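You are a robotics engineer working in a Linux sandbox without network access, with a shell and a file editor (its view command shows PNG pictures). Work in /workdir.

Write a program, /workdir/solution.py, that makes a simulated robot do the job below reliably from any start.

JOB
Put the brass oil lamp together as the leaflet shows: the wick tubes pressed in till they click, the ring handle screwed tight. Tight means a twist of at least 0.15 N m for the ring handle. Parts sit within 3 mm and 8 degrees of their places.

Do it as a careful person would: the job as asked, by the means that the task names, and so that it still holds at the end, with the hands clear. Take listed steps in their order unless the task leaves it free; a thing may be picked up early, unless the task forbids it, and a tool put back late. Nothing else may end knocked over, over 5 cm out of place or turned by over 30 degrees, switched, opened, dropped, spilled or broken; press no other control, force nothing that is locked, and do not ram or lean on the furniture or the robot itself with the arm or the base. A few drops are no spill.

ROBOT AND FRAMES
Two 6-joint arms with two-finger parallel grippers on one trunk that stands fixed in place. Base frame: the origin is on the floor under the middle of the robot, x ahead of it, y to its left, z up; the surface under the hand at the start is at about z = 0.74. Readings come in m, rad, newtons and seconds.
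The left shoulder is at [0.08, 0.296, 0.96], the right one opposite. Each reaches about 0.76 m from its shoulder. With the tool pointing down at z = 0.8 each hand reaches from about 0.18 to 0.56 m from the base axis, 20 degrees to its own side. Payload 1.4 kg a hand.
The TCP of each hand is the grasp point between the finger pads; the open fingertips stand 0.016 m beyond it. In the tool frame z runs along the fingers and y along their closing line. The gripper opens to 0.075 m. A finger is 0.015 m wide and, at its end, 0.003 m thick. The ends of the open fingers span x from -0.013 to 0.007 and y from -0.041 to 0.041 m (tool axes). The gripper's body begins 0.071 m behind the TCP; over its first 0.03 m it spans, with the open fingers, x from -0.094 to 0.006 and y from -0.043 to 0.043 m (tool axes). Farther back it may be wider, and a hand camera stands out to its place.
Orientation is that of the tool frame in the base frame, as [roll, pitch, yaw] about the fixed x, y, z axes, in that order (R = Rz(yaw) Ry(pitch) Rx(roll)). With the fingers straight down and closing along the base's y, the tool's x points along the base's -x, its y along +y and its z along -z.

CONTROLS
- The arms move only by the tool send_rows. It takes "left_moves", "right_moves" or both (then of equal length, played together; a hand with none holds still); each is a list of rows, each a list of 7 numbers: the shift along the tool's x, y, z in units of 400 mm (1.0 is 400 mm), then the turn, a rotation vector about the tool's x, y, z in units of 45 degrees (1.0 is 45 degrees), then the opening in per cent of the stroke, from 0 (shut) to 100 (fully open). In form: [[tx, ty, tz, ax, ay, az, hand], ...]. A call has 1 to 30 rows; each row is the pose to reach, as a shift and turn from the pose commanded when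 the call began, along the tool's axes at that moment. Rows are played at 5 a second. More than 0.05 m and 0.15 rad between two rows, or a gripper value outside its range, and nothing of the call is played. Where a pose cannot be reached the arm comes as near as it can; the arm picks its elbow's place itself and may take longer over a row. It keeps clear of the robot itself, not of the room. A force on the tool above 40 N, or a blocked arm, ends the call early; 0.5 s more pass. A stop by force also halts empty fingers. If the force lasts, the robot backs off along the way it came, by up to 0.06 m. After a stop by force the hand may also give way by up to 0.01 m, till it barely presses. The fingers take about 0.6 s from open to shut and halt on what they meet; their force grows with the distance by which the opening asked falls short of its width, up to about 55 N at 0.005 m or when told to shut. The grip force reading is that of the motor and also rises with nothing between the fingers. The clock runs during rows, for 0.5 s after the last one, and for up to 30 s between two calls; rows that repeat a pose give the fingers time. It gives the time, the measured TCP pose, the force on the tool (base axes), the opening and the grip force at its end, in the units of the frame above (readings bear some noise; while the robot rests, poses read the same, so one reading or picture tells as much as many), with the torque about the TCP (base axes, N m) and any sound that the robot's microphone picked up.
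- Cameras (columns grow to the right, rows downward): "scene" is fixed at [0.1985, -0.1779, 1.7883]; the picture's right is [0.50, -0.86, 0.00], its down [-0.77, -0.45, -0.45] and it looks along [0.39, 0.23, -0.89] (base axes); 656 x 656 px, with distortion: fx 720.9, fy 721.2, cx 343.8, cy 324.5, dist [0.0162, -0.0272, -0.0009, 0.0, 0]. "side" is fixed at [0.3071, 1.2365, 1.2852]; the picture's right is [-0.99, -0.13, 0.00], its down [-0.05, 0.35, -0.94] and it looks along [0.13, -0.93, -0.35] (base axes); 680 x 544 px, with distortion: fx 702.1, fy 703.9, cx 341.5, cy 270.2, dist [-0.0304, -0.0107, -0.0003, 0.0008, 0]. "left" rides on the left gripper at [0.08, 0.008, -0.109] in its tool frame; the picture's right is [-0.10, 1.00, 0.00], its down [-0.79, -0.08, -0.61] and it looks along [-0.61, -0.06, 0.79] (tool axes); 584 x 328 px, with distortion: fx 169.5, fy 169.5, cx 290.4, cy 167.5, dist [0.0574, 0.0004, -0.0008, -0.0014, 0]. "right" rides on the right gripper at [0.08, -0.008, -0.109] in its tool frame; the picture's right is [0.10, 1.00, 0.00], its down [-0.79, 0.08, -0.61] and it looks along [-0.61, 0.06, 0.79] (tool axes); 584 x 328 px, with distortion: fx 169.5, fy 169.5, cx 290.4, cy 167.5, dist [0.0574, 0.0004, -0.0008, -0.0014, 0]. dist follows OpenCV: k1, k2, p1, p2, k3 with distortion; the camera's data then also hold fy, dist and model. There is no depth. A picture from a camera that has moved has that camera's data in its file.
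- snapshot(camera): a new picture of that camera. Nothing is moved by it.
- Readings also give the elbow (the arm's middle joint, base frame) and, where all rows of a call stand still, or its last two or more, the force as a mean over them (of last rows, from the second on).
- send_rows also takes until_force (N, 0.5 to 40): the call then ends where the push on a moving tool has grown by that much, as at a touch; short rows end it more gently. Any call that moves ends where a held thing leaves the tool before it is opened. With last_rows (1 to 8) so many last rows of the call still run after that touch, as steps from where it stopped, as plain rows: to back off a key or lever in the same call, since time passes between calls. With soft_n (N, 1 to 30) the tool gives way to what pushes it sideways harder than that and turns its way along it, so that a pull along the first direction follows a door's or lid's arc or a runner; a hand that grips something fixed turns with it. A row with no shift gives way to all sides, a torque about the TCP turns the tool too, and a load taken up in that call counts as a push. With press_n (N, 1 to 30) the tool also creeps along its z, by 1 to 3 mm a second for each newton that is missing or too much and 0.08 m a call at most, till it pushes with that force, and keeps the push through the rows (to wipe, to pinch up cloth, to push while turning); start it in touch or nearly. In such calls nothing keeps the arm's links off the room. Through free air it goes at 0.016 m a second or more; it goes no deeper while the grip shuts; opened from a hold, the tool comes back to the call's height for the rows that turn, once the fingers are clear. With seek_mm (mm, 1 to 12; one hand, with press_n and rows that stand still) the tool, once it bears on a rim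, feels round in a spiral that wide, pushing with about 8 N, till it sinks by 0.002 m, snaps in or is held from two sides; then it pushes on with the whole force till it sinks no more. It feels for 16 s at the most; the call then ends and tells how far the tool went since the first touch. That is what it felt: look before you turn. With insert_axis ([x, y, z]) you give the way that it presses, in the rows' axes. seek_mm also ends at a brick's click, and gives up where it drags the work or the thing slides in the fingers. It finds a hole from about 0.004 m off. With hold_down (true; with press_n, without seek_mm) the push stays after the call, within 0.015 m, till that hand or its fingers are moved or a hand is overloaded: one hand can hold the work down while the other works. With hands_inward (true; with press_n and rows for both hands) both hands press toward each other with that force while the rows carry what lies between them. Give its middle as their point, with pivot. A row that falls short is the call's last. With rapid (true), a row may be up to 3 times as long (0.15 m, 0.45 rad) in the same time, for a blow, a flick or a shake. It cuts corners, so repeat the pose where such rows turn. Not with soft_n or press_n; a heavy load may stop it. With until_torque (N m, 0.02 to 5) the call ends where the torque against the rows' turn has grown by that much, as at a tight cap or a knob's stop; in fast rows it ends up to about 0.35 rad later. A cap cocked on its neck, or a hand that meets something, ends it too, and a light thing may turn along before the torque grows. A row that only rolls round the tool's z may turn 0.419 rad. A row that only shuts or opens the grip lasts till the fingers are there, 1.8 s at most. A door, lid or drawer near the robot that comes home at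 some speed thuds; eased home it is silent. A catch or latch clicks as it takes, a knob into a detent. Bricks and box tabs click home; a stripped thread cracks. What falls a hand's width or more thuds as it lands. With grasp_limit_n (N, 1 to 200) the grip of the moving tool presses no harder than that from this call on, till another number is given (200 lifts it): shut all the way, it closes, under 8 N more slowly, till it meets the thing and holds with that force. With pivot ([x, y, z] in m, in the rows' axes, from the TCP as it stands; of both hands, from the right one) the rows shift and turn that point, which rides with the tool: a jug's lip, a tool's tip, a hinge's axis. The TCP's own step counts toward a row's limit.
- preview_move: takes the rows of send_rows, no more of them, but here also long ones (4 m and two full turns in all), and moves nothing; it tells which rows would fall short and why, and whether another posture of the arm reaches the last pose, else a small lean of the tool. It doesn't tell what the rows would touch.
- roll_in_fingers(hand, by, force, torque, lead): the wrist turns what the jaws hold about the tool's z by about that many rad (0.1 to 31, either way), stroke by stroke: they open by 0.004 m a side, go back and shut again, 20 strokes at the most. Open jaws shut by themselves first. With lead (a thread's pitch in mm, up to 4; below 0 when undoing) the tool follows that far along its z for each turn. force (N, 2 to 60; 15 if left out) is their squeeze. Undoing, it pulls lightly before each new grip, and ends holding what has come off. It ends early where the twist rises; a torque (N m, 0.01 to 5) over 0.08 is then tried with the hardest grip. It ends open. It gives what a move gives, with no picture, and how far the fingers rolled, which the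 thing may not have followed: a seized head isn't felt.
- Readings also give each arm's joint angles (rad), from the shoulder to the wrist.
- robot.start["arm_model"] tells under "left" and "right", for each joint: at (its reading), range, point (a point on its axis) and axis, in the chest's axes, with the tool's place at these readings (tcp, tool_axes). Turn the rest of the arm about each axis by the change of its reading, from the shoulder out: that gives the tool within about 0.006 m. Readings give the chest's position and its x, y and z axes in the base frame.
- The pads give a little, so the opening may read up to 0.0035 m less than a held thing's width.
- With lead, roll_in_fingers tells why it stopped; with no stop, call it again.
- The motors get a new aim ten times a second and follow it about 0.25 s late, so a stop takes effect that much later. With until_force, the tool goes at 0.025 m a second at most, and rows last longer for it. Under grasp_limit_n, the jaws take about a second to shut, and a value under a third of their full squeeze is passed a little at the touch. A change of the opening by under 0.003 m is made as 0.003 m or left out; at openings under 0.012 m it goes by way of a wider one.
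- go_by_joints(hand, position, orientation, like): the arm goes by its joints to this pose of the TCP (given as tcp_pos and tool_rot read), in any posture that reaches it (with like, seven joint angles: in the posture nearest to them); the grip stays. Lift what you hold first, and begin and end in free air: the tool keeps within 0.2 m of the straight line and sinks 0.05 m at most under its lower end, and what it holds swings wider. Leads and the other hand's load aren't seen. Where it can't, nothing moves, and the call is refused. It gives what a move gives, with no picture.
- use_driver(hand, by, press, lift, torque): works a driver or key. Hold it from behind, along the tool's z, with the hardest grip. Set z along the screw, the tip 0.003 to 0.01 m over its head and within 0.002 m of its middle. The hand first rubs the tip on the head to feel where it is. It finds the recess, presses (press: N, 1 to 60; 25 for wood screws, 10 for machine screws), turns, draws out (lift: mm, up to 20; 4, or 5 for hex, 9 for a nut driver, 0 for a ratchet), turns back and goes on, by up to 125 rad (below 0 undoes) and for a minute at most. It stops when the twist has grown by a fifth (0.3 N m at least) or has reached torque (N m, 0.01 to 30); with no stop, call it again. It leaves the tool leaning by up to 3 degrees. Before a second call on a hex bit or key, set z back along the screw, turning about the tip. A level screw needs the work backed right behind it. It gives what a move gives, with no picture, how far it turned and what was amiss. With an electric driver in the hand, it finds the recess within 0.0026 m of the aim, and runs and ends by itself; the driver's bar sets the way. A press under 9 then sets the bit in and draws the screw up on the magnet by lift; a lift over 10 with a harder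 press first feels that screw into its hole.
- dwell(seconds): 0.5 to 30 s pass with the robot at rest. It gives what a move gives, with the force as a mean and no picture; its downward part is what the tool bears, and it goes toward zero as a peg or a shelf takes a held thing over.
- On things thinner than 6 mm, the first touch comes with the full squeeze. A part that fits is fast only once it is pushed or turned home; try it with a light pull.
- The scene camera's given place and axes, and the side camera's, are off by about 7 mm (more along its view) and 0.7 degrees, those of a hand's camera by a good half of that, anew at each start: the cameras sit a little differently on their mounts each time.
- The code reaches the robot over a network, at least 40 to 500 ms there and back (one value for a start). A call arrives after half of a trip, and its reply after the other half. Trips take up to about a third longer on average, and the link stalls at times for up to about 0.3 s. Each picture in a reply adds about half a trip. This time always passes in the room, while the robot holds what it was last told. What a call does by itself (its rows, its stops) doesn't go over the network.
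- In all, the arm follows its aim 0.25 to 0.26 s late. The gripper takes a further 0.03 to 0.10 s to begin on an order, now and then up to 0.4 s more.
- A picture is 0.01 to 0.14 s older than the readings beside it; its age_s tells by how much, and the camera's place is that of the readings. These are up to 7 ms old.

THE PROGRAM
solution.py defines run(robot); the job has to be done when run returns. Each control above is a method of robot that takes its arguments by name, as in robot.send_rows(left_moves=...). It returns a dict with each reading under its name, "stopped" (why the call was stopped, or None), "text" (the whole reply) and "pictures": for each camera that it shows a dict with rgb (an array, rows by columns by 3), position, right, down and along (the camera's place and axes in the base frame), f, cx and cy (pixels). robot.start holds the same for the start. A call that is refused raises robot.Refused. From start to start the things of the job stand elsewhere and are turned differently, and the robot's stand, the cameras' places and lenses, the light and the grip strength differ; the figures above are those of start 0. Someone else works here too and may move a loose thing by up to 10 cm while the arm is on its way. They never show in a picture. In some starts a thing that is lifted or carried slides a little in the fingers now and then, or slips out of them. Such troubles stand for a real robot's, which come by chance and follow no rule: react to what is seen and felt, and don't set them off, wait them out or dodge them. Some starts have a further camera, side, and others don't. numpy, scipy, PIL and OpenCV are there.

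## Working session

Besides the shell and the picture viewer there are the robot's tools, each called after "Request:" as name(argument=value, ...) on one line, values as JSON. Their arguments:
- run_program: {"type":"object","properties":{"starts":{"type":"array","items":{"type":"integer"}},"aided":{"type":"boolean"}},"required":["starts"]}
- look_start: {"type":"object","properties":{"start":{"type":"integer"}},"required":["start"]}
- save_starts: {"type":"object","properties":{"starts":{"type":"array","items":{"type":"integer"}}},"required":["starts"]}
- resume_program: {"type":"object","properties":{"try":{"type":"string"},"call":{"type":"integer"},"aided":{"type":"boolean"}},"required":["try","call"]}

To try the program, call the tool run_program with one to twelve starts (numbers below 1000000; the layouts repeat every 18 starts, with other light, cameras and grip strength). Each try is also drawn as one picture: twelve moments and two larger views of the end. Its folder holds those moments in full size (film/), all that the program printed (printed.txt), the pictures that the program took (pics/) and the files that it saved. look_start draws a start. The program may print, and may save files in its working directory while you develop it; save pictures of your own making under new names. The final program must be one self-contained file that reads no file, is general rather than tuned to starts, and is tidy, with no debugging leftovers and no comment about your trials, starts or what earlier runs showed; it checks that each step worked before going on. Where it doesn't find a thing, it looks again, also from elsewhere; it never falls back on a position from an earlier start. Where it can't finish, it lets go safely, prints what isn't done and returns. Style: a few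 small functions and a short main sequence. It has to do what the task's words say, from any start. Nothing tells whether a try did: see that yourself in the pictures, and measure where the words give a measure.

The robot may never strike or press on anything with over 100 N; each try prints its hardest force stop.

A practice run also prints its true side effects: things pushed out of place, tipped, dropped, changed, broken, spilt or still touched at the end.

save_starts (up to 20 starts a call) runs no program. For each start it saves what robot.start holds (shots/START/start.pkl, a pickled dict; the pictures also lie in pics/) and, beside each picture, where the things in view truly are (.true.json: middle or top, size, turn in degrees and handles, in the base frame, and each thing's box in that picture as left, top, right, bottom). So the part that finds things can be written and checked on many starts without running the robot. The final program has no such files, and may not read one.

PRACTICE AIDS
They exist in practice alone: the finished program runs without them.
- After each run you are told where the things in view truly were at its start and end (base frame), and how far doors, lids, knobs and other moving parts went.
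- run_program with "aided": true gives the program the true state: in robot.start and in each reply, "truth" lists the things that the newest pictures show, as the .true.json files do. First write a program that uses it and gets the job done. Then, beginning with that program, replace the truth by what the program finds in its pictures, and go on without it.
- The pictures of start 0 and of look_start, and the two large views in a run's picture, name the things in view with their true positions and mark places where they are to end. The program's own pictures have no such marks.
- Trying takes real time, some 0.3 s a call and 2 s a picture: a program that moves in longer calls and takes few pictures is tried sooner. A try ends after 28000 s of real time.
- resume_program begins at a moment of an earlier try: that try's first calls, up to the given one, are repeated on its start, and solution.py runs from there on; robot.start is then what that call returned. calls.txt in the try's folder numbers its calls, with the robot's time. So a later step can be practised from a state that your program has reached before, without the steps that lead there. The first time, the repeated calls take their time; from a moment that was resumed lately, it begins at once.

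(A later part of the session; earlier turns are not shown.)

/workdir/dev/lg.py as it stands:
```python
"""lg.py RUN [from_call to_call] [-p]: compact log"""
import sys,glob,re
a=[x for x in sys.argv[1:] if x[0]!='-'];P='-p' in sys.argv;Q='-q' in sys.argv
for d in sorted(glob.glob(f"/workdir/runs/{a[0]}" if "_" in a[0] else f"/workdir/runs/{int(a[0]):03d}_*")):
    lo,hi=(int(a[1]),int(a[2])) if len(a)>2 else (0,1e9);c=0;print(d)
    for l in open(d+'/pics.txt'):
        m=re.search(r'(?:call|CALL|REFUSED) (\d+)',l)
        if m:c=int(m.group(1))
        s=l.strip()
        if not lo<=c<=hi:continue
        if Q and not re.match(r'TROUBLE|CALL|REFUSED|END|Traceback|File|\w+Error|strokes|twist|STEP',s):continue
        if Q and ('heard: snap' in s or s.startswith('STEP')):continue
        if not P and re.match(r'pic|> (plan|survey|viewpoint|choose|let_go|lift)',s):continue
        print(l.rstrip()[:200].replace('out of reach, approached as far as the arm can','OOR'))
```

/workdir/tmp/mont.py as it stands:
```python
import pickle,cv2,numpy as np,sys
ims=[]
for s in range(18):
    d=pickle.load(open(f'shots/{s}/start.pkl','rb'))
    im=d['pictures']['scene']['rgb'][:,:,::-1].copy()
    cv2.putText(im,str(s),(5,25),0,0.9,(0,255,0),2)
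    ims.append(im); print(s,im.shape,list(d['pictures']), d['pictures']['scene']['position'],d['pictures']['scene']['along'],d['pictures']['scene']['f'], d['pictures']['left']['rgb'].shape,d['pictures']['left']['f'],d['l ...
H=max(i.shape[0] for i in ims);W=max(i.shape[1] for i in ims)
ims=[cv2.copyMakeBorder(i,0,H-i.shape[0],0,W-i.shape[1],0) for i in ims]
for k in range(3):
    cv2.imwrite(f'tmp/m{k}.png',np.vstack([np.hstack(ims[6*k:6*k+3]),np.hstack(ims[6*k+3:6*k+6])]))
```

```bash
cd /workdir; cat src/5_arm.py src/4_finding.py
```

```text
# ---------------------------------------------------------------- moving and looking

def raised(T, height):
    return shift(0, 0, height) @ T


def between(q0, q1, step):
    return np.linspace(q0, q1, int(abs(q1 - q0).max() / step) + 2)[1:]


def shortened(stops, toward):
    """The stops after the first without those that can be left out."""
    way, k = [], 0
    while k < len(stops) - 1:
        k = next((j for j in range(len(stops) - 1, k + 1, -1) if (toward(stops[k], stops[j]) == stops[j]).all()), k + 1)
        way.append(stops[k])
    return way


class Arm:
    STIFFNESS = np.array([80, 80, 80, 10, 10, 10])  # N m for each radian that a joint trails its command
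    SLACK = np.array([5, 13, 7, 7, 7, 7]) / 1000  # how far friction lets each joint trail its command

    def __init__(self, robot, belief, hand):
        self.robot, self.belief, self.hand, self.reply = robot, belief, hand, robot.start
        self.sent, self.opening = belief.read[hand], 0.075
        self.trim, self.pull = np.zeros((2, 6))  # added to the joints' commands: as learnt, and against friction
        self.held_width, self.taken_from = 0.0, None

    @property
    def joints(self):
        return solve(mount(self.hand), self.belief.read[self.hand])

    @property
    def pose(self):
        return self.belief[self.hand]

    def call(self, control, **arguments):
        self.reply = getattr(self.robot, control)(**arguments)
        for hand in SIDE:
            self.belief.follow(hand, self.reply)
        self.belief.clicks += "snap" in self.reply["text"] or "click" in self.reply["text"]
        name = self.belief.held(self.hand)
        if name and self.belief.width[self.hand] < 0.6 * self.held_width:
            self.belief.lose(name)
            self.belief.load[self.hand] = 0.0, np.zeros(3)
            self.relax()
            raise Trouble(f"the {name} slipped out of the hand")
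        return self.reply

    def look(self, camera=None):
        """Take a picture in. Returns for each thing whether it is where it was thought to be."""
        camera = camera or self.hand
        self.picture = Picture(self.robot.snapshot(camera=camera)["pictures"][camera])
        return self.belief.take_in(camera, self.picture)

    def command(self, postures):
        """The joint commands that hold these postures under the present load."""
        postures = np.array(postures)
        return postures - weight_torques(postures, self.belief.load[self.hand])[1] / self.STIFFNESS

    def goto(self, q):
        """Set the command outright."""
        T = chain(mount(self.hand), q)[6]
        try:
            done = not self.call("go_by_joints", hand=self.hand, position=T[:3, 3].tolist(),
                                 orientation=Rotation.from_matrix(T[:3, :3]).as_euler("xyz").tolist())["stopped"]
        except self.robot.Refused:
            done = False
        self.sent = T if done else self.belief.read[self.hand]
        return done

    def relax(self):
        """Command the posture that the arm has, so that it pushes on nothing."""
        self.goto(self.command(self.joints))

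    def play(self, poses, **options):
        """Send the tool through poses as the motors count them. Returns False if it was stopped."""
        for first in range(0, len(poses), 30):
            rows = [[*(gap(self.sent, T) / np.repeat([0.4, np.pi / 4], 3)).tolist(), self.opening / 0.075 * 100]
                    for T in poses[first:first + 30]]
            reply = self.call("send_rows", **{self.hand + "_moves": rows}, **options)
            if reply["stopped"] or "out of reach" in reply["text"]:
                self.relax()
                return False
            self.sent = poses[first:first + 30][-1]
        return True

    def follow(self, postures, step=0.04):
        """Go through postures in straight lines of the joints, at most `step` metres to a row."""
        way, heavy = [solve(mount(self.hand), self.sent)], self.belief.load[self.hand][0] > 0.7
        for q in self.command(postures):
            fine = chain(mount(self.hand), np.linspace(way[-1], q, 9))[6]
            moves = norm([gap(A, B).reshape(2, 3) for A, B in zip(fine, fine[1:])], axis=2) * [1, 1 / 3]
            way += list(np.linspace(way[-1], q, int(8 * moves.max() / (0.06 if heavy else step)) + 2)[1:])
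        if heavy:  # rows count the sag under a heavy load as a blocked arm
            return all(self.goto(q) for q in way[1:])
        return self.play(chain(mount(self.hand), np.array(way[1:]))[6])

    def grip(self, opening):
        self.opening = opening
        self.play([self.sent] * 3)
        return self.belief.width[self.hand]

    def route(self, goal, detour):
        """Postures on a clear way to the goal: ways grow at random from both ends till two of them meet."""
        belief, ends = self.belief, np.array([self.joints, goal])
        room = max(belief.width[self.hand], self.opening), belief.solids()
        gaps = belief.clearance(self.hand, ends, *room, load=True)

        def toward(a, b):
            way = between(a, b, 0.03)
            need = np.minimum((gaps - 0.002 + 0.04 * norm(way[:, None] - ends, axis=2)).min(1), 0.025)
            return np.vstack([a, way])[np.cumprod(belief.clearance(self.hand, way, *room, load=True) > need).sum()]

        trees = [[[ends[0]]], [[goal]]]
        for tries in range(detour, 500 if gaps[1] > -0.004 else 0):
            q = trees[tries % 2][RNG.integers(len(trees[tries % 2]))][-1]
            if tries:
                q = np.clip(q + RNG.normal(size=6) * RNG.uniform(0.05, 0.2 + tries / 400), LOWEST + 0.1, HIGHEST - 0.1)
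            for tree in trees[::-1 if tries % 2 else 1]:
                path, target = min(tree, key=lambda path: norm(path[-1] - q)), q
                q = toward(path[-1], target)
                tree.append(path + [q])
            if (q == target).all():
                stops = trees[0][-1] + trees[1][-1][::-1]
                return np.repeat(stops if detour else shortened(stops, toward), 2, 0)
        raise Trouble(f"no clear way for the {self.hand} arm")

    def travel(self, goal):
        self.trim, self.pull = np.zeros((2, 6))
        if leeway(goal) < 0 or not any(self.follow(self.route(goal, detour)) for detour in (0, 2, 2)):
            raise Trouble(f"the {self.hand} arm does not get where it should")

    def go_over(self, T, height):
        self.travel(self.belief.aim(self.hand, raised(T, height)))

    def park(self):
        side = SIDE[self.hand]
        goal = solve(mount(self.hand), shift(0.24, 0.44 * side, 1) @ spin(2, 0.5 * side) @ DOWN)
        if abs(goal - self.joints).max() > 0.1:
            self.travel(goal)

    def column(self, T, top, bottom=0.0, braking=1):
        """Postures for an upright line over a pose; with braking, the steps get shorter."""
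        left = np.linspace(1, 0, int(braking * abs(top - bottom) / 0.012) + 2) ** braking
        q = self.belief.aim(self.hand, raised(T, bottom + (top - bottom) * left))
        if leeway(q).min() < 0:
            raise Trouble(f"the {self.hand} arm does not reach")
        return q

    def approach(self, T, height, tolerance, point=np.zeros(3), early=0.0):
        """Come down on a pose from that height, again and again till `point` of the tool is near enough;
        the fingertips may meet the table by `early` too soon. Each joint starts from beyond its slack,
        so that it ends the same way each time."""
        for attempt in range(4):
            way = self.column(T, height, braking=2.5)
            self.pull = np.where(way[-1] > way[0], 1, -1) * self.SLACK
            lead = np.sign(self.pull) * np.clip(3 * self.SLACK - abs(way[-1] - way[0]), 0, 1)
            back = [*way[-4::-3], way[0]] if self.pose[2, 3] < T[2, 3] + height - 0.008 else []
            way = np.array([*back, *[way[0] - lead] * 2, *way + self.pull])
            if not self.follow(way + self.trim):
                raise Trouble("the hand met something")
            miss = (apply(self.pose, point[None]) - apply(T, point[None]))[0]
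            print("   miss", (miss * 1000).round(1), (self.trim * 1000).round(0), file=open("pics.txt", "a"))#DEV
            if miss[2] > 0.015:
                raise Trouble("the hand came down on something")
            excused = np.clip(miss[2], 0, early)
            gain = 0.5 if self.trim.any() else 0.9
            self.trim += gain * (self.belief.aim(self.hand, raised(T, excused)) - self.joints)
            if norm(miss[:2]) < tolerance * (1 + attempt / 4) and abs(miss[2] - excused) < max(tolerance, 0.002):
                break

    def slide(self, T, step=0.01):
        """Move the tool along an upright line to T."""
        way = self.column(T, self.pose[2, 3] - T[2, 3])
        self.pull = np.clip(self.pull + 2 * (way[-1] - way[0]), -self.SLACK, self.SLACK)
        return self.follow(way[1:] + self.trim + self.pull, step)

    def rise(self, height):
        """Go straight up by that much, or as far as the arm reaches."""
        heights = np.arange(0, height + 0.001, 0.005)
        within = np.cumprod(leeway(self.belief.aim(self.hand, raised(self.pose, heights))) > 0.01).sum()
        if within > 1:
            self.slide(raised(self.pose, heights[within - 1]), 0.02)

    def roll(self, angle, step, **options):
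        """Turn the last joint alone."""
        q = solve(mount(self.hand), self.sent)
        return self.play(chain(mount(self.hand), between(q, q + angle * np.eye(6)[5], step))[6], **options)
# ---------------------------------------------------------------- finding things

RESTS = {  # the size of a thing's details (mm), and how it can rest, the usual way first: the tilt of its axis and
    "leaflet": (15, {0: 360}),  # the turn after which it then looks the same (degrees)
    "foot": (5, {0: 0}),
    "board": (7, {0: 180}),
    "font": (4, {0: 120, 180: 120, 48: 360, 90: 360}),
    "ring": (3, {98: 360}),
    "cover": (3, {0: 0, 139: 360, 180: 0}),
    "stem": (3, {0: 0, -90: 180}),
    "tube": (2.5, {90: 360}),
}
TUBES = ["tube 1", "tube 2", "tube 3"]
THINGS = [*RESTS][:-1] + TUBES
PARTS = ["foot", "stem", "font", *TUBES, "cover", "ring"]
ANCHOR = np.array([[0, 0, 0.01]])  # a point that lies within each part


def middle(name, T):
    return apply(T, shape_of(name).middle[None])[..., 0, :]


def lowest(name, T):
    return (T[..., 2, :3] @ shape_of(name).points.T).min(-1) + T[..., 2, 3]


def resting(name, tilt):
    """The pose of a thing that rests with its anchor over the origin."""
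    T = spin(0, rad(tilt)) @ spin(2, np.pi / 2 * (name == "font")) @ shift(*-ANCHOR[0])
    return shift(0, 0, -lowest(name, T)) @ T


def settled(name, T):
    """The resting pose on the table that is nearest to T."""
    rests = np.array([resting(name, tilt) for tilt in RESTS[kind(name)][1]])
    rests = (spin(2, rad(np.arange(360)))[:, None] @ rests).reshape(-1, 4, 4)
    rest = rests[((rests[:, :3, :3] * T[:3, :3]).sum(1) @ [name == "font", 0, 9]).argmax()]
    return shift(*(middle(name, T) - middle(name, rest))[:2], TABLE) @ rest


def from_props(belief, points):
    """How far points are from what a part may lean on: the board and the foot's plate."""
    props = [(belief[name] @ T, size) for name in {"board", "foot"} & {*belief.parts}
             for T, size in shape_of(name).solids[:2]]
    return np.min([points[..., 2]] + [distance(points, *prop) for prop in props], 0)


def propped(belief, name, T):
    return name in PARTS[1:] and from_props(belief, apply(T, shape_of(name).points)).min() < 0.01


def doubt(belief, name, T, far, turn):
    """How far (mm, degrees) a resting thing may be from the pose T, in its own axes."""
    height, tilt = (0.2, 0.1) if T[2, 2] > 0.99 or name in TUBES else (0.3, 1) if name == "ring" else (1, 4)
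    height, tilt = (min(far, 8), turn) if propped(belief, name, T) else (height, tilt)
    return adjoint(inv(T) @ shift(*middle(name, T))) @ spread(far, far, height, tilt, tilt, turn)


def rested(belief, name, T, eye):
    """T moved along the line of sight till the thing just touches the table or a prop."""
    ray = middle(name, T) - eye
    moves = np.linspace(0.03, -0.03, 61)[:, None] * ray / ray[2]
    points = apply(T, shape_of(name).points[::3]) + moves[:, None]
    free = np.minimum(points[..., 2] - TABLE, from_props(belief, points)).min(1) > -0.001
    return shift(*moves[max(np.cumprod(free).sum() - 1, 0)]) @ T


def variants(belief, name, T, eye):
    """The poses that are easily taken for T."""
    centre = shift(0, 0, 0.015 if name in TUBES else shape_of(name).middle[2])
    poses = [T, T @ centre @ spin(0, np.pi) @ inv(centre)] if name in TUBES else [T]
    if propped(belief, name, T):
        turns = [spin(2, rad(roll)) @ spin(0, rad(tilt)) @ spin(2, -rad(roll) * (name != "ring"))
                 for roll in (range(-60, 91, 30) if name == "ring" else (0, 90)) for tilt in (-20, 0, 20)]
        return [rested(belief, name, U @ centre @ turn @ inv(centre), eye) for U in poses for turn in turns]
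    return poses


def matched(belief, name, camera, picture, T, L, hidden):
    """The score and pose of the best fit of a thing near T; a hand's camera may be somewhat off itself."""
    shape, (eye, G) = shape_of(name), belief.locate(camera + " camera")
    H = adjoint(inv(T)) @ G * (camera in SIDE)
    own, cameras = L @ L.T, H @ belief.P @ H.T
    both = root(own + cameras)
    z, _, share, _ = picture.match(shape, inv(eye) @ T, both, hidden)
    score = (share + picture.likeness(shape, inv(eye) @ T @ motion(both @ z), hidden)) / 2
    return score, T @ motion(own @ np.linalg.solve(own + cameras / 9, both @ z))


def best(options):
    return max(options, key=lambda option: option[0], default=(-np.inf, None))


def refit(belief, name, camera, picture, guess):
    """The score and pose of the best fit of a resting thing near a guess; a leaning one is likelier to lie low."""
    eye, hidden, fits = belief[camera + " camera"][:3, 3], belief.cover(camera, picture, name), []
    for T in variants(belief, name, guess, eye):
        score, T = matched(belief, name, camera, picture, T, doubt(belief, name, T, 4, 11), hidden)
        if propped(belief, name, T):
            U = rested(belief, name, T, eye)
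            score, T = score - 4 * ((U - settled(name, U))[2] @ [*shape_of(name).middle, 1] + abs(U - T)[2, 3] - 0.01), U
        fits.append((score, T))
    return best(fits)


def table_grid(step):
    x, y = np.mgrid[0.15:1.0:step, -0.7:0.7:step]
    return np.stack([x, y, np.full_like(x, TABLE)], -1)


def guesses(belief, name, camera, picture, tilt, near):
    """Scores and poses at which the outline of a thing that rests at this tilt runs round its stuff: the best three."""
    shape, (detail, periods), eye = shape_of(name), RESTS[kind(name)], belief[camera + " camera"]
    places, rest, found, chosen = table_grid(detail / 1000).reshape(-1, 3), resting(name, tilt), [], []
    if near is None:
        near = eye[:3, 3] + eye[:3, 2] * (eye[2, 3] - TABLE) / max(-eye[2, 2], 0.5)
    else:
        places = places[norm((places - near)[:, :2], axis=1) < 0.14]
    reach = detail / 1000 * picture.data["f"] / norm(near - eye[:3, 3])
    layer = cv2.GaussianBlur(picture.paper() if name == "leaflet" else picture.brass, (0, 0), 0.5 * reach)
    places[from_props(belief, places) < 0.001, 2] += 2 * shape_of("board").middle[2]
    U = picture.pixels(apply(inv(eye), places + apply(rest, ANCHOR)))
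    places = places[(lookup(layer, U) > 0.15) & ((U > 0) & (U < picture.size)).all(1)]
    count = int(12 * periods[tilt] * shape.radius / detail) + 1
    for turn in spin(2, np.linspace(0, rad(periods[tilt]), count, False)) @ rest:
        X, _, n, _ = picture.outline(shape, inv(eye) @ shift(*near[:2], TABLE) @ turn, picture.blank())
        some = RNG.permutation(len(X))[:80]
        U, step = picture.pixels(apply(inv(eye), places[:, None] + apply(turn, X[some]))), 0.7 * reach * n[some]
        scores = (lookup(layer, U - step) - lookup(layer, U + step)).sum(1) / max(len(some), 30)
        found += [(scores[k], shift(*places[k]) @ turn) for k in np.argsort(-scores)[:60]]
    for score, T in sorted(found, key=lambda guess: -guess[0]):
        if len(chosen) < 3 and all(norm(middle(name, T) - middle(name, U)) > 0.02 for _, U in chosen):
            chosen.append((score, T))
    return [guess for guess in chosen if guess[0] > 0.5 * chosen[0][0]]


def find(belief, name, camera, picture, last=None):
    """Search a picture for a thing, all over or near its last pose, and take it in if it is there."""
    near, found = None if last is None else middle(name, last), []
    for rank, tilt in enumerate([*RESTS[kind(name)][1]][:None if name in belief.lost else 1]):
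        fits = guesses(belief, name, camera, picture, tilt, near)
        if name != "leaflet":
            starts = [T for _, T in fits] + [last] * (last is not None and not rank)
            fits = [refit(belief, name, camera, picture, T) for T in starts]
        found += [(score - 0.03 * (rank > 0) + 0.15 * (last is not None and norm(middle(name, T) - near) < 0.03), T)
                  for score, T in fits if score > (0.2 if name == "leaflet" else 0.57)]
    score, T = best(found)
    belief.trace.append((name, 1, max(score, 0), 0 if T is None else np.degrees(np.arccos(T[2, 2] * 0.9999))))#DEV
    if found:
        belief.add(name, T, doubt(belief, name, T, 20, 8))
        if name != "leaflet":
            belief.observe(name, camera, picture)


def find_lamp(belief, picture):
    """Search the scene camera's picture for the foot, which has been moved with what is on it."""
    last = belief["foot"]
    for _, guess in guesses(belief, "foot", "scene", picture, 0, last[:3, 3]):
        belief.put("foot", pose(last[:3, :3], guess[:3, 3]), doubt(belief, "foot", last, 6, 5))
        if belief.observe("foot", "scene", picture) > 0:
            belief.spot = belief["foot"][:3, 3]
            return
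    belief.put("foot", last, doubt(belief, "foot", last, 20, 5))


def survey(belief, camera, picture, wanted, last=None):
    """Wipe the known things out of a picture and search it for the wanted ones, the large ones first."""
    picture.erase(picture.glare(0.005 * picture.data["f"] / (picture.pose[2, 3] - TABLE)), 1)
    for name in sorted(THINGS, key=lambda name: name not in belief.parts):
        if name in wanted and name not in belief.parts:
            find(belief, name, camera, picture, last)
            if name not in belief.parts and name in PARTS:
                return
        if name in belief.parts:
            mask = picture.draw(picture.blank(), shape_of(name), belief.relation(name, camera + " camera")[0])
            picture.discount(mask) if name == "board" else picture.erase(picture.coarse(mask, 2))


def table_room(belief, picture):
    """Places on the table, and how far round each the scene camera shows table."""
    places, view = table_grid(0.005), inv(belief["scene camera"])
    level = np.log(cv2.GaussianBlur(picture.light, (0, 0), 1.5) + 10)
    bare = np.uint8((cv2.morphologyEx(level, cv2.MORPH_GRADIENT, disc(2)) < 0.12) & (abs(picture.colour) < 0.15))
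    things = np.vstack([apply(view @ belief[name], shape_of(name).points) for name in belief.parts])
    hull = cv2.fillConvexPoly(0 * bare, cv2.convexHull(picture.pixels(things).astype(np.int32)), 1)
    bare = np.pad((bare | cv2.dilate(hull, disc(9)))[1:-1, 1:-1], 1)
    room = cv2.distanceTransform(lookup(bare, picture.pixels(apply(view, places))), cv2.DIST_L2, 5) * 0.005
    return places[::2, ::2].reshape(-1, 3), room[::2, ::2].ravel()
```

```bash
cd /workdir; cat src/3_filter.py src/1_shapes.py
```

```text
# ---------------------------------------------------------------- what is where

def spread(*deviations):
    """A square root of the covariance for shifts in millimetres and turns in degrees."""
    return np.diag(np.r_[np.array(deviations[:3]) / 1000, rad(deviations[3:])])


def root(covariance):
    values, vectors = np.linalg.eigh(covariance)
    return vectors * np.sqrt(np.maximum(values, 1e-14))


class Belief:
    """A Kalman filter over a tree of frames (arm bases, tools, cameras, parts) and the joints' errors."""
    WOBBLE = spread(0.7, 0.7, 0.7, 0.15, 0.15, 0.15)

    def __init__(self, readings):
        self.trace = []#DEV
        self.parent, self.local, self.slots, self.P = {}, {}, {}, np.zeros((0, 0))
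        self.joints, self.read, self.width, self.errors, self.parts = {}, {}, {}, {}, []
        self.given, self.load = {}, {hand: (0.0, np.zeros(3)) for hand in SIDE}
        self.unknown, self.lost, self.table, self.spot, self.clicks = [UNSEEN], set(), None, None, 0
        for hand, side in SIDE.items():
            self.put(hand + " base", mount(hand), spread(9, 6, 5, 0.5, 0.5, 0.5))
            self.put(hand, np.eye(4), self.WOBBLE, hand + " arm")
            self.errors |= {hand + " offset": np.zeros(6), hand + " sag": np.array([0, 0, 0, 0.012, 0.019, 0])}
            self.reset(hand + " offset", np.diag([12, 15, 15, 45, 25, 35]) / 1000)
            self.reset(hand + " sag", np.diag([0, 2, 3, 8, 8, 8]) / 1000)
            self.follow(hand, readings)
            self.given[hand] = inv(self.read[hand]) @ Picture(readings["pictures"][hand]).pose
            self.put(hand + " camera", self.given[hand], spread(2.5, 2.5, 4.5, 0.3, 0.3, 0.3), hand)
        self.put("scene camera", Picture(readings["pictures"]["scene"]).pose, spread(5, 5, 10, 0.5, 0.5, 0.5))

    def reset(self, name, L):
        if name not in self.slots:
            self.slots[name] = slice(len(self.P), len(self.P) + 6)
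            self.P = np.pad(self.P, (0, 6))
        self.P[self.slots[name]] = self.P[:, self.slots[name]] = 0
        self.loosen(name, L)

    def loosen(self, name, L):
        self.P[self.slots[name], self.slots[name]] += L @ L.T

    def put(self, name, T, L, parent=None):
        self.parent[name], self.local[name] = parent, T
        self.reset(name, L)

    def follow(self, hand, readings):
        """Take in an arm's readings; what was learnt about its wobble fades as its posture changes."""
        a, side = readings[hand + "_joint angles"], SIDE[hand]
        q = np.array([-side * a[0], a[1], a[3], a[4], side * (a[5] - np.pi / 2), side * a[6]])
        keep = np.exp(-norm(q - self.joints.get(hand, q)) / 0.8)
        self.joints[hand], self.width[hand] = q, readings[hand + "_grip_width"]
        self.read[hand] = pose(Rotation.from_euler("xyz", readings[hand + "_tool_rot"]).as_matrix(),
                               readings[hand + "_tcp_pos"])
        self.local[hand] = motion(keep * gap(np.eye(4), self.local[hand]))
        self.P[self.slots[hand]] *= keep
        self.P[:, self.slots[hand]] *= keep
        self.loosen(hand, np.sqrt(1 - keep ** 2) * self.WOBBLE)

    def bent(self, hand, q):
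        return self.errors[hand + " offset"] + self.errors[hand + " sag"] * sum(weight_torques(q, self.load[hand]))

    def frames(self, hand, q):
        """Where the links truly are when the joints read q."""
        return chain(self.local[hand + " base"], q + self.bent(hand, q))

    def aim(self, hand, T):
        """What the joints read when the tool truly is at T."""
        q = solve(self.local[hand + " base"], T @ inv(self.local[hand]))
        return q - self.bent(hand, q)

    def locate(self, name):
        """A frame's pose, and its motion in the room for each unit of the filter's state."""
        if name is None:
            return np.eye(4), np.zeros((6, len(self.P)))
        if name.endswith(" arm"):
            hand = name.split()[0]
            q, G = self.joints[hand], self.locate(hand + " base")[1]
            F = self.frames(hand, q)
            axes = np.stack([adjoint(f)[:, 3 + k] for f, k in zip(F, AXES)], 1)
            G[:, self.slots[hand + " offset"]] = axes
            G[:, self.slots[hand + " sag"]] = axes * sum(weight_torques(q, self.load[hand]))
            return F[6] @ inv(chain(mount(hand), q)[6]) @ self.read[hand], G
        T, G = self.locate(self.parent[name])
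        T = T @ self.local[name]
        G[:, self.slots[name]] += adjoint(T)
        return T, G

    def __getitem__(self, name):
        return self.locate(name)[0]

    def relation(self, name, other):
        """A frame's pose in another one, and how the state moves it along its own axes."""
        (T, G), (U, H) = self.locate(name), self.locate(other)
        return inv(U) @ T, adjoint(inv(T)) @ (G - H)

    def attach(self, name, parent):
        """From now on the part moves with that frame."""
        F = np.eye(len(self.P))
        self.local[name], F[self.slots[name]] = self.relation(name, parent)
        self.parent[name], self.P = parent, F @ self.P @ F.T

    def correct(self, H, miss):
        """Take in that H @ state equals `miss`, with noise of size one."""
        gain = self.P @ H.T @ inv(H @ self.P @ H.T + np.eye(len(H)))
        self.P -= gain @ H @ self.P
        self.P = (self.P + self.P.T) / 2
        for name, slot in self.slots.items():
            if name in self.errors:
                self.errors[name] = self.errors[name] + gain[slot] @ miss
            else:
                self.local[name] = self.local[name] @ motion(gain[slot] @ miss)

    def constrain(self, name, other, point, direction, distance, tolerance):
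        """Take in how far a point of a part lies along a direction of another frame."""
        A, H = self.relation(name, other)
        d = A[:3, :3].T @ direction
        miss = distance - (A[:3, :3] @ point + A[:3, 3]) @ direction
        self.correct(np.r_[d, np.cross(point, d)][None] @ H / tolerance, np.array([miss / tolerance]))

    def add(self, name, T, L, parent=None):
        self.put(name, T, L, parent)
        self.parts += [name] * (name not in self.parts)

    def lose(self, name):
        """A part may now be anywhere; the arms still keep off its last place."""
        if self.parent[name] not in SIDE:
            self.unknown += [(self[name] @ T, size + [0, 0, 0, 0.015]) for T, size in shape_of(name).solids]
        self.parts = [part for part in self.parts if part != name]
        self.lost.add(name)

    def shape(self, name):
        return finger_shape(self.width[name]) if name in SIDE else shape_of(name)

    def cover(self, camera, picture, *but):
        """A mask of what the arms and the other things cover in a picture."""
        mask, view = picture.blank(), inv(self[camera + " camera"])
        for name in {*self.parts, *SIDE} - {*but, "board"}:
            picture.draw(mask, self.shape(name), view @ self[name])
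        for hand in SIDE.keys() - {camera}:
            centres, radii = arm_balls(self.frames(hand, self.joints[hand]), hand_balls(0)[-7:])
            picture.draw_balls(mask, apply(view, centres), radii + 0.005)
        return mask

    def observe(self, name, camera, picture):
        """Match one thing in a picture. The verdict is 1 if it is there, 0 if one can't tell, else below 0."""
        (A, H), shape = self.relation(name, camera + " camera"), self.shape(name)
        slack = adjoint(shift(*shape.middle)) @ spread(*np.full(3, 0.08 + 0.6 * norm(A[:3, 3])), 0.1, 0.1, 0.1)
        L = root(H @ self.P @ H.T + slack @ slack.T)
        hidden = self.cover(camera, picture, name, "leaflet")
        z, information, share, count = picture.match(shape, A, L, hidden)
        self.trace.append((name, count, share, norm(z)))#DEV
        plain = share > (0.45 if count > 30 else 0.55)
        if norm(z) > 6 or not (plain or share > 0.3 and picture.likeness(shape, A @ motion(L @ z), hidden) > 0.75):
            return (-2 if share < 0.15 else -0.5) if count > 30 else -0.5 * (count > 18 and share < 0.1)
        W = root(information)
        miss = np.linalg.lstsq(W, z + information @ z, rcond=1e-6)[0]
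        W = W.T @ inv(L)
        whiten = inv(np.linalg.cholesky(np.eye(6) + W @ slack @ slack.T @ W.T))
        self.correct(whiten @ W @ H, whiten @ miss)
        return 1

    def take_in(self, camera, picture):
        """Match the fingers and then the things, those that look largest first. Returns the verdicts."""
        eye, verdicts = camera + " camera", Counter()
        if camera in SIDE:
            self.read[camera] = picture.pose @ inv(self.given[camera])
            if not self.held(camera):
                self.observe(camera, camera, picture)
        places = {name: middle(name, self.relation(name, eye)[0]) for name in self.parts if name != "leaflet"}
        for name in sorted(places, key=lambda name: (name != "board") * norm(places[name]) / shape_of(name).radius):
            if places[name][2] > 0.3 * norm(places[name]):
                verdicts[name] = self.observe(name, camera, picture)
            if name == "board":
                picture.discount(picture.draw(picture.blank(), shape_of(name), self.relation(name, eye)[0]))
        return verdicts

    def held(self, hand):
        return next((name for name in self.parts if self.parent[name] == hand), None)

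    def solids(self, but=()):
        return self.unknown + [(self[name] @ T, size) for name in self.parts if name not in but
                                and self.parent[name] not in SIDE for T, size in shape_of(name).solids]

    def balls(self, hand, width, load):
        balls, name = hand_balls(width), self.held(hand)
        balls[:, 3] += 0.04 * np.maximum(norm(balls[:, [0, 2]], axis=1) - 0.02, 0)
        points = apply(self.local[name], shape_of(name).points[::11]) if load and name else np.zeros((0, 3))
        return np.r_[np.pad(points, ((0, 0), (0, 1))), balls]

    def clearance(self, hand, q, width, solids, load=False, partner=None):
        """The least gap between the arm (with its load) and the room, for each posture."""
        frames = self.frames(hand, q)
        centres, radii = arm_balls(frames, self.balls(hand, width, load))
        own = centres[..., :-12, :] @ frames[1][..., :3, :3] + inv(frames[1])[..., None, :3, 3]
        least = np.minimum((centres[..., 2] - TABLE - radii).min(-1),
                           (distance(own, *UPPER_ARM) - radii[:-12]).min(-1))
        least = np.minimum(least, (inv(frames[0]) @ frames[4])[..., 0, 3] - 0.09)  # the wrist keeps off the first axis
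        for T, size in solids + KEEP_OUT:
            least = np.minimum(least, (distance(centres, T, size) - radii).min(-1))
        other = PARTNER[hand]
        for posture in [self.joints[other]] if partner is None else partner:
            others, sizes = arm_balls(self.frames(other, posture), self.balls(other, self.width[other], True))
            squares = (centres ** 2).sum(-1)[..., None] + (others ** 2).sum(-1) - 2 * centres @ others.T
            least = np.minimum(least, (np.sqrt(abs(squares)) - radii[:, None] - sizes).min((-1, -2)))
        return least


# ---------------------------------------------------------------- shapes

BRASS, WHITE, DARK = range(3)


def lathe(profile, n=36):
    p = np.array(profile, float)
    p = np.vstack([p[:1]] + [np.linspace(a, b, int(abs(b[1] - a[1]) / 25) + 2)[1:] for a, b in zip(p, p[1:])])
    r, z = p.T[:, :, None] / 1000
    t = np.arange(n) * 2 * np.pi / n
    return np.stack([r * np.cos(t), r * np.sin(t), z + 0 * t], -1)


def pipe(path, radius, n=16):
    """A round bar along a path in the x-z plane."""
    x, z = np.array(path, float).T[:, :, None] / 1000
    slope = np.arctan2(np.gradient(z, axis=0), np.gradient(x, axis=0))
    t = np.arange(n) * 2 * np.pi / n
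    a, b = radius / 1000 * np.cos(t), radius / 1000 * np.sin(t)
    return np.stack([x + a * np.sin(slope), b + 0 * x, z - a * np.cos(slope)], -1)


def block(T, hx, hy, hz, radius=0.0):
    """A solid for collision checks: a box with rounded upright edges, so also a cylinder."""
    return T, np.array([hx, hy, hz, radius])


def drum(radius, bottom, top, T=np.eye(4)):
    return block(T @ shift(0, 0, (bottom + top) / 2000), 0, 0, (top - bottom) / 2000, radius / 1000)


def distance(X, T, size):
    a = abs((X - T[:3, 3]) @ T[:3, :3]) - size[:3]
    out = np.maximum(a, 0)
    side = np.hypot(out[..., 0], out[..., 1]) + np.minimum(np.maximum(a[..., 0], a[..., 1]), 0) - size[3]
    return np.hypot(np.maximum(side, 0), out[..., 2]) + np.minimum(np.maximum(side, a[..., 2]), 0)


class Shape:
    """A mesh made of stacks of rings, and the solids that enclose it."""

    def __init__(self, grids, solids=(), stuff=None):
        self.solids, self.points = solids, np.vstack([g.reshape(-1, 3) for g in grids])
        edges, faces, normals, centres, kinds, self.bands = [], [], [], [], [], []
        first_point = first_face = 0
        for g, made in zip(grids, stuff or [BRASS] * len(grids)):
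            (m, n), h = g.shape[:2], np.roll(g, -1, 1)
            v, f = first_point + np.arange(m * n).reshape(m, n), first_face + np.arange(m * n - n).reshape(-1, n)
            normals.append(np.cross(h[:-1] - g[1:], h[1:] - g[:-1]).reshape(-1, 3))
            centres.append((g[1:] + g[:-1] + h[1:] + h[:-1]).reshape(-1, 3) / 4)
            edges += [np.c_[v[:-1].ravel(), v[1:].ravel()], np.c_[v[1:-1].ravel(), np.roll(v, -1, 1)[1:-1].ravel()]]
            faces += [np.c_[f.ravel(), np.roll(f, 1, 1).ravel()], np.c_[f[:-1].ravel(), f[1:].ravel()]]
            kinds.append(np.full(len(edges[-1]) + len(edges[-2]), made))
            self.bands += [v[i:i + 2].ravel() for i in range(m - 1)]
            first_point, first_face = first_point + m * n, first_face + m * n - n
        self.edges, self.faces, self.kinds = np.vstack(edges), np.vstack(faces), np.concatenate(kinds)
        self.normals = np.vstack(normals) / (norm(np.vstack(normals), axis=1)[:, None] + 1e-15)
        self.offsets = (self.normals * np.vstack(centres)).sum(1)
        self.middle = (self.points.min(0) + self.points.max(0)) * [0, 0.5, 0.5]
        self.radius = norm(self.points - self.middle, axis=1).max()


def font_shape():
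    grids = [lathe([(0, 0), (16.6, 0), (16.5, 2.6), (24.5, 10.8), (30.8, 18.9), (34.1, 27.5), (33.4, 34.5),
                    (31.1, 38.7), (24.6, 42.4), (23, 45.2), (23, 56), (0, 56)])]
    solids = [drum(34, 12, 35), drum(30, 5, 39), drum(23, 0, 56)]
    for socket in SOCKETS:
        turn = socket @ inv(SOCKETS[0])
        grids += [apply(socket, lathe([(0, -26), (3.9, -25.9), (9, -19.5), (9.4, 0), (0, 0)], 24)),
                  apply(turn, pipe([(26, 28.8), (32, 25.5), (38, 22.8), (44, 22), (50, 23.2), (56, 24.9)], 5.2))]
        solids += [drum(9.5, -26, 0, socket), block(turn @ shift(0.045, 0, 0.024), 0.015, 0.005, 0.007)]
    return Shape(grids, solids)


def slab(T, hx, hy, hz, others=()):
    sides = np.linspace([(1, -1), (1, 1), (-1, 1), (-1, -1)], [(1, 1), (-1, 1), (-1, -1), (1, -1)], 6, False, axis=1)
    grid = [np.pad(sides.reshape(-1, 2) * [k * hx, k * hy], ((0, 0), (0, 1)), constant_values=z)
            for k, z in ((0, -hz), (1, -hz), (1, hz), (0, hz))]
    return Shape([apply(T, np.array(grid))], [block(T, hx, hy, hz), *others])


def finger_shape(width):
    grids = []
    for side in (1, -1):
        g = np.array([[(front, 0, z), (front, thick, z), (back, thick / 2, z), (back, 0, z)]
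                      for z, front, back, thick in FINGER]) / 1000 + [0, width / 2, 0]
        g = np.r_[[0 * g[0] + g[0].mean(0)], g, [0 * g[0] + g[-1].mean(0)]]
        grids.append((g * [1, side, 1])[:, ::side])
    body = [[(-44 + 51 * k * x, 55 * k * y, z) for x, y in ((1, -1), (1, 1), (-1, 1), (-1, -1))]
            for k, z in ((0, -100), (1, -100), (1, -53), (0, -53))]
    return Shape(grids + [np.array(body) / 1000], stuff=[DARK] * 3)


def hand_balls(widths):
    """Spheres (x, y, z, radius) that fill the gripper, at one opening or several, and its camera; in the tool's axes."""
    balls = [(x, side * (width * 500 + thick / 2), z, thick / 2) for z, front, back, thick in FINGER
             for x, side, width in product(np.linspace(front - thick / 2, back + thick / 2, 4), (1, -1), np.ravel(widths))]
    balls += [(x, y, z, 14) for x in (-5, -31, -57, -83) for y in (-36, -12, 12, 36) for z in (-68, -90)]
    balls += [(-44, 0, -120, 36), (-44, 0, -160, 38), (-5, 0, -117, 14), (20, 0, -117, 12), (42, 0, -117, 12),
              (62, 0, -117, 12), (85, 0, -115, 22)]
    return np.array(balls) / 1000


def arm_balls(frames, balls):
    """Centres and radii of spheres round the tool, the wrist and (the last twelve) the arm's two long links."""
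    shoulder, elbow, wrist = (frames[k][..., None, :3, 3] for k in (1, 2, 3))
    links = [apply(frames[4], np.array([[0.035, 0, 0], [0.07, 0, 0]]))]
    links += [end + (elbow - end) * np.linspace(0, 1, 6)[:, None] for end in (wrist, shoulder)]
    return np.concatenate([apply(frames[6], balls[:, :3])] + links, -2), np.r_[balls[:, 3], [0.04] * 8, [0.05] * 6]


FINGER = [(-58, 7, -94, 24), (-46, 7, -62, 20.8), (-34, 7, -40.3, 15.9), (-20, 7, -31.5, 9.9), (-8, 7, -23.8, 6),
          (0, 7, -19, 4.7), (8, 7, -12.2, 3.2), (14, 7, -6.8, 2.1), (16, 4.2, -4.6, 1.5)]  # z, front, back, thickness
KEEP_OUT = [block(shift(0, 0, 0.77), 0.18, 0.45, 0.1), drum(75, 800, 2000, shift(-0.05, 0, 0)),  # platform, pole
            *(block(shift(0.5, side, TABLE), 0.8, 0.3, 0.2) for side in (1, -1))]  # the table's far ends
UNSEEN = block(shift(0.6, 0, TABLE + 0.1), 0.42, 0.8, 0.1)  # where parts may be till they are found
UPPER_ARM = block(shift(0, 0, 0.1), 0, 0, 0.19, 0.055)
SOCKETS = spin(2, rad([0, 120, 240])) @ shift(0.0603, 0, 0.046)
FACE = spin(0, rad(-30)) @ shift(0, 0, 0.153)  # of the leaflet, from the middle of its front edge
HALF_STEM = [(0, 0), (15, 0), (15, 8), (10.9, 10.6), (10.3, 16), (13.4, 24.7), (15.2, 31.5)]
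LOOP = [(21.2 * np.sin(t), 40.5 - 21.1 * np.cos(t)) for t in np.linspace(0, 2 * np.pi, 41)]
WICK = [lathe([(0, 27), (3.2, 27), (3.2, 36), (2, 38), (0, 38)], 16)]
SHAPES = {
    "foot": Shape([lathe([(0, 0), (57, 0), (57, 4.8), (56.6, 8.4), (47.3, 12.2), (34.6, 16.4), (21.4, 22.2),
                          (14.7, 28.4), (16.6, 31.5), (17, 34.8), (3.9, 35), (3.9, 192), (3, 194), (0, 194)], 60)],
                  [drum(57, 0, 14), drum(36, 0, 24), drum(17, 0, 35), drum(4, 0, 194)]),
    "stem": Shape([lathe(HALF_STEM + [(r, 70 - z) for r, z in HALF_STEM[::-1]])], [drum(15.5, 0, 70)]),
    "font": font_shape(),
    "tube": Shape([lathe([(0, 0), (4.6, 0), (5.1, 10.3), (8.85, 10.3), (8.85, 22.4), (4.3, 27.7), (0, 27.7)], 24)]
                  + WICK,
                  [drum(5, 0, 38), drum(9, 11, 26)], [BRASS, WHITE]),
    "cover": Shape([lathe([(0, 0), (24.6, 0), (24.6, 8.7), (22.7, 12.7), (19.4, 15.6), (11.5, 18.8), (8.8, 21.2),
                           (8.8, 25), (0, 25)])], [drum(25, 0, 15), drum(12, 0, 25)]),
    "ring": Shape([lathe([(0, 0), (11, 0), (10.8, 14), (6, 20.4), (0, 20.4)], 24), pipe(LOOP, 3.9)],
                  [drum(11, 0, 18), drum(26, -4.5, 4.5, shift(0, 0, 0.0405) @ spin(0, np.pi / 2))]),
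    "board": slab(shift(0, 0, 0.009), 0.075, 0.05, 0.009),
    "leaflet": slab(FACE, 0.21, 0.003, 0.153,
                    [block(FACE, 0.22, 0.012, 0.16), block(shift(0, 0.1, 0), 0.215, 0.1, 0.006)]),
}


def kind(name):
    return name.split()[0]


def shape_of(name):
    return SHAPES[kind(name)]
```

```bash
cd /workdir/dev; python lg.py 037_start101 -p | grep -B45 -m1 "did not click" | cut -c1-220
```

```text
(no output)
```

```bash
cd /workdir/dev; cat lg.py; cat cl.py; ls ../runs/037_start101 | head -20; grep -n "" ../runs/037_start101/printed.txt | tail -30 | cut -c1-200
```

```text
"""lg.py RUN [from_call to_call] [-p]: compact log"""
import sys,glob,re
a=[x for x in sys.argv[1:] if x[0]!='-'];P='-p' in sys.argv;Q='-q' in sys.argv
for d in sorted(glob.glob(f"/workdir/runs/{a[0]}" if "_" in a[0] else f"/workdir/runs/{int(a[0]):03d}_*")):
    lo,hi=(int(a[1]),int(a[2])) if len(a)>2 else (0,1e9);c=0;print(d)
    for l in open(d+'/pics.txt'):
        m=re.search(r'(?:call|CALL|REFUSED) (\d+)',l)
        if m:c=int(m.group(1))
        s=l.strip()
        if not lo<=c<=hi:continue
        if Q and not re.match(r'TROUBLE|CALL|REFUSED|END|Traceback|File|\w+Error|strokes|twist|STEP',s):continue
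        if Q and ('heard: snap' in s or s.startswith('STEP')):continue
        if not P and re.match(r'pic|> (plan|survey|viewpoint|choose|let_go|lift)',s):continue
        print(l.rstrip()[:200].replace('out of reach, approached as far as the arm can','OOR'))
"""cl.py RUN_startS c0 c1 [names]: calls with readings and truth"""
import sys,glob,re
from dbg import *
def q_of(r,h):
    a,s=r[h+'_joint angles'],SIDE[h];return np.array([-s*a[0],a[1],a[3],a[4],s*(a[5]-np.pi/2),s*a[6]])
if __name__=='__main__':
  C=pickle.load(open(f'/workdir/runs/{sys.argv[1]}/calls.pkl','rb'))
  for c in C:
    if int(sys.argv[2])<=c['n']<=int(sys.argv[3]):
        r,h=c['r'],c['hand'];tr=[(NAME.get(t['name']),t['centre'],t['yaw'],t['tilt']) for t in r.get('truth') or [] if NAME.get(t['name']) in sys.argv[4:]]
        print(c['n'],h[0],c['control'][:4],'%.0f'%r['time'],r[h+'_tcp_pos'],'q',q_of(r,h).round(2),'w%.1f'%(r[h+'_grip_width']*1000),'F',r[h+'_wrist_force'],'Mz',r[h+'_moment'][2],*tr)
calls.pkl
calls.txt
film
film.png
log.pkl
o001_scene.jpg
o002_left.jpg
o003_right.jpg
o004_left.jpg
o005_left.jpg
o006_left.jpg
o007_left.jpg
o008_left.jpg
o009_left.jpg
o010_left.jpg
o011_left.jpg
o012_left.jpg
o013_left.jpg
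o014_left.jpg
o015_right.jpg
1:the tube 2 did not click
2:the tube 2 is not found
3:the tube 2 is not found
4:the tube 2 is not found
5:the tube 2 is not where it was seen
6:the tube 2 is not found
7:the tube 2 is not found
8:Not done: tube 2, tube 3, cover, ring
```

```bash
cd /workdir/dev; cat wrap.py; cat mont.py; cat rp.py
```

```text
"""dev wrapper: logs, overlays, state pickles"""
import os,re,time,sys,traceback,copy
from dbg import *
import lamp
N=[0];LOG=[];CALLS=[];NC=[0];T=[0.0];TRUTH={};DEPTH=[0];ARMS={}
def log(*a):print(*a,file=open('pics.txt','a'))
_look=lamp.Belief.take_in
def take_in(B,cam,p):
    NC[0]+=1;v=_look(B,cam,p);N[0]+=1;log(' '*DEPTH[0]+' pic',N[0],cam,brief(B))
    if OVER[0]:cv2.imwrite('o%03d_%s.jpg'%(N[0],cam),overlay(B,cam,p,2 if cam!='scene' else 1))
    LOG.append(dict(n=N[0],cam=cam,call=NC[0],rel={n:B.relation(n,cam+' camera')[0] for n in B.parts+list(SIDE)},world={n:B[n] for n in B.parts+list(SIDE)},width=dict(B.width),parent=dict(B.parent),data={k:v for k,v in p.data.items() if k!='rgb'},png=cv2.imencode('.png',p.data['rgb'])[1]))
    return v
OVER=[True]
lamp.Belief.take_in=take_in
_call=lamp.Arm.call
def call(a,control,**k):
    NC[0]+=1
    try:r=_call(a,control,**k)
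    except lamp.Trouble:
        CALLS.append(dict(n=NC[0],hand=a.hand,control=control,sent=a.sent,load=a.belief.load[a.hand],opt={},r={x:v for x,v in a.reply.items() if x!='pictures'}));raise
    except a.robot.Refused as e:
        log(' '*DEPTH[0]+' REFUSED',NC[0],control,a.hand,str(e)[:200]);raise
    T[0]=r['time']
    for t in r.get('truth') or []:TRUTH[t['name'] if t['name']!='wick tube' else 'tube%d'%sum(1 for u in r['truth'][:r['truth'].index(t)] if u['name']=='wick tube')]=t
    extra=[l for l in r['text'].split('\n') if l.strip() and not re.match(r'(left|right)(_| joints)|time|chest|stop',l)]
    if r['stopped'] or (extra and control!='snapshot' and re.search('heard|reach|short|slid|left the',' '.join(extra))):log(' '*DEPTH[0]+' CALL',NC[0],control,a.hand,r['stopped'],' '.join(extra)[:260])
    CALLS.append(dict(n=NC[0],hand=a.hand,control=control,sent=a.sent,load=a.belief.load[a.hand],opt={x:y for x,y in k.items() if 'moves' not in x},r={x:v for x,v in r.items() if x not in('pictures',)}))
    return r
lamp.Arm.call=call
def traced(name,owner=lamp):
    f=getattr(owner,name)
    def g(*a,**k):
        d=[x if isinstance(x,str) else x.hand if isinstance(x,(lamp.Arm,lamp.Grasp)) else None for x in a]
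        log(' '*DEPTH[0]+'>',name,*[x for x in d if x],'call',NC[0],'t %.0f'%T[0]);DEPTH[0]+=1;c=time.process_time()
        try:
            r=f(*a,**k)
            if name=='plan' and r:
                z=r.pose[:3,2];log(' '*DEPTH[0]+'=',r.hand,tuple(r.hold[:4]),r.hold.skew,'take',r.pose[:3,3].round(3),'z',z.round(2),'cpu %.1f'%(time.process_time()-c))
            if name=='bring':log(' '*DEPTH[0]+'= put',r[1][:3,3].round(3),r[1][:3,2].round(2))
            if name in('choose_spot','choose_aside'):log(' '*DEPTH[0]+'=',r if r.ndim==1 else r[:3,3])
            if name=='viewpoint':log(' '*DEPTH[0]+'=',r)
            if name=='survey':log(' '*DEPTH[0]+'=',brief(a[0]),'|',' '.join('%s(%.0f,%.0f,%.0f)'%(n,*(middle(n,a[0][n])*1000)) for n in a[3] if n in a[0].parts))
            return r
        except lamp.Trouble as e:
            if not getattr(e,'told',0):log(' '*DEPTH[0]+'TROUBLE',e,'call',NC[0]);e.told=1
            raise
        finally:DEPTH[0]-=1
    g.__name__=name;setattr(owner,name,g)
for n in 'overview take bring inspect sits lift let_go set_down set_aside stand_foot watch enter lower fit push screw wind tighten clear_hands plan choose_spot choose_aside viewpoint survey'.split():traced(n)
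_persist=lamp.persist
def persist(B,arms,step,*names):
    ARMS.update(arms)
    st={h:{k:v for k,v in vars(a).items() if k not in('robot','belief','reply','picture')} for h,a in arms.items()}
    pickle.dump((B,st,N[0]),open('state_%03d.pkl'%NC[0],'wb'))
    log('STEP',step.__name__,*names,'call',NC[0],'t %.0f'%T[0],'cpu %.0f'%time.process_time())
    return _persist(B,arms,step,*names)
lamp.persist=persist
def save():pickle.dump(LOG,open('log.pkl','wb'));pickle.dump(CALLS,open('calls.pkl','wb'))
def restore(robot,path):
    B,st,N[0]=pickle.load(open(path,'rb'));NC[0]=int(re.search(r'state_(\d+)',path).group(1))
    arms={h:Arm(robot,B,h) for h in SIDE}
    for h in SIDE:vars(arms[h]).update(st[h]);B.follow(h,robot.start)
    return B,arms
def guarded(f):
    try:f()
    except Exception:
        log(traceback.format_exc());print(traceback.format_exc()[-700:])
    finally:save();log('END call',NC[0],'t %.0f'%T[0],'cpu %.0f'%time.process_time())
def run(robot):guarded(lambda:lamp.run(robot))
import sys,glob,cv2,numpy as np
# usage: mont.py run cols scale[,x0,y0,x1,y1] n n n   (overlay pictures, 2x)
run=sorted(glob.glob(f'/workdir/runs/{sys.argv[1]}*'))[0];cols=int(sys.argv[2]);a=[float(x) for x in sys.argv[3].split(',')];ims=[]
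for n in sys.argv[4:]:
    im=cv2.imread(glob.glob(f'{run}/o{int(n):03d}_*')[0])
    if len(a)>1:im=im[int(a[2]*2):int(a[4]*2),int(a[1]*2):int(a[3]*2)]
    im=cv2.resize(im,None,fx=a[0]/2,fy=a[0]/2,interpolation=cv2.INTER_AREA if a[0]<2 else cv2.INTER_CUBIC);cv2.putText(im,n,(5,20),0,.7,(0,255,255),2);ims.append(im)
H=max(i.shape[0] for i in ims);W=max(i.shape[1] for i in ims);ims=[np.pad(i,((0,H-i.shape[0]),(0,W-i.shape[1]),(0,0))) for i in ims]
while len(ims)%cols:ims.append(ims[0]*0)
cv2.imwrite('/workdir/tmp/a.png',np.vstack([np.hstack(ims[i:i+cols]) for i in range(0,len(ims),cols)]))
"""rebuild a belief + picture from a log entry"""
from dbg import *
import sys
def load(run,n):
    d=sorted(glob.glob(f'/workdir/runs/{run}*'))[0]
    e=[x for x in pickle.load(open(d+'/log.pkl','rb')) if x['n']==n][0]
    sts=sorted(glob.glob(d+'/state_*.pkl'));st=[s for s in sts if int(s[-7:-4])<=e['call']][-1]
    B=pickle.load(open(st,'rb'))[0]
    calls=[c for c in pickle.load(open(d+'/calls.pkl','rb')) if c['n']<=e['call']]
    if calls:
        for h in SIDE:B.follow(h,calls[-1]['r'])
    p=Picture(dict(e['data'],rgb=cv2.imdecode(e['png'],1)))
    cam=e['cam'];C=e['world']['left']@inv(e['rel']['left'])
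    B.local[cam+' camera']=inv(B[cam] if cam in SIDE else np.eye(4))@C
    B.parts=[]
    for k,T in e['world'].items():
        if k not in SIDE:B.add(k,T,spread(1,1,1,1,1,1))
    B.trace.clear()
    return B,p,cam,e
```

```bash
cd /workdir/dev; grep -B45 -m1 "did not click" ../runs/037_start101/pics.txt | cut -c1-220
```

```text
(no output)
```

```bash
cd /workdir/dev; grep -n "STEP\|TROUBLE\|CALL" ../runs/037_start101/pics.txt | cut -c1-200; sed -n 1,5p ../runs/037_start101/pics.txt | cut -c1-200
```

```text
1:STEP begin stem call 0 t 0 cpu 1
75:STEP fit font call 82 t 122 cpu 18
110:STEP plug tube 1 call 112 t 176 cpu 23
161:  CALL 163 send_rows left None heard: snap
162:STEP plug tube 2 call 166 t 279 cpu 33
203:   CALL 200 send_rows right None heard: thud
258:   TROUBLE the tube 2 is not found call 247
305:   TROUBLE the tube 2 is not found call 279
352:   TROUBLE the tube 2 is not found call 311
399:   TROUBLE the tube 2 is not where it was seen call 340
446:   TROUBLE the tube 2 is not found call 373
493:   TROUBLE the tube 2 is not found call 405
494:STEP clear_hands call 405 t 739 cpu 112
STEP begin stem call 0 t 0 cpu 1
> clear_hands call 0 t 0
> overview call 2 t 4
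  pic 1 scene 
 > survey scene call 3 t 4
```

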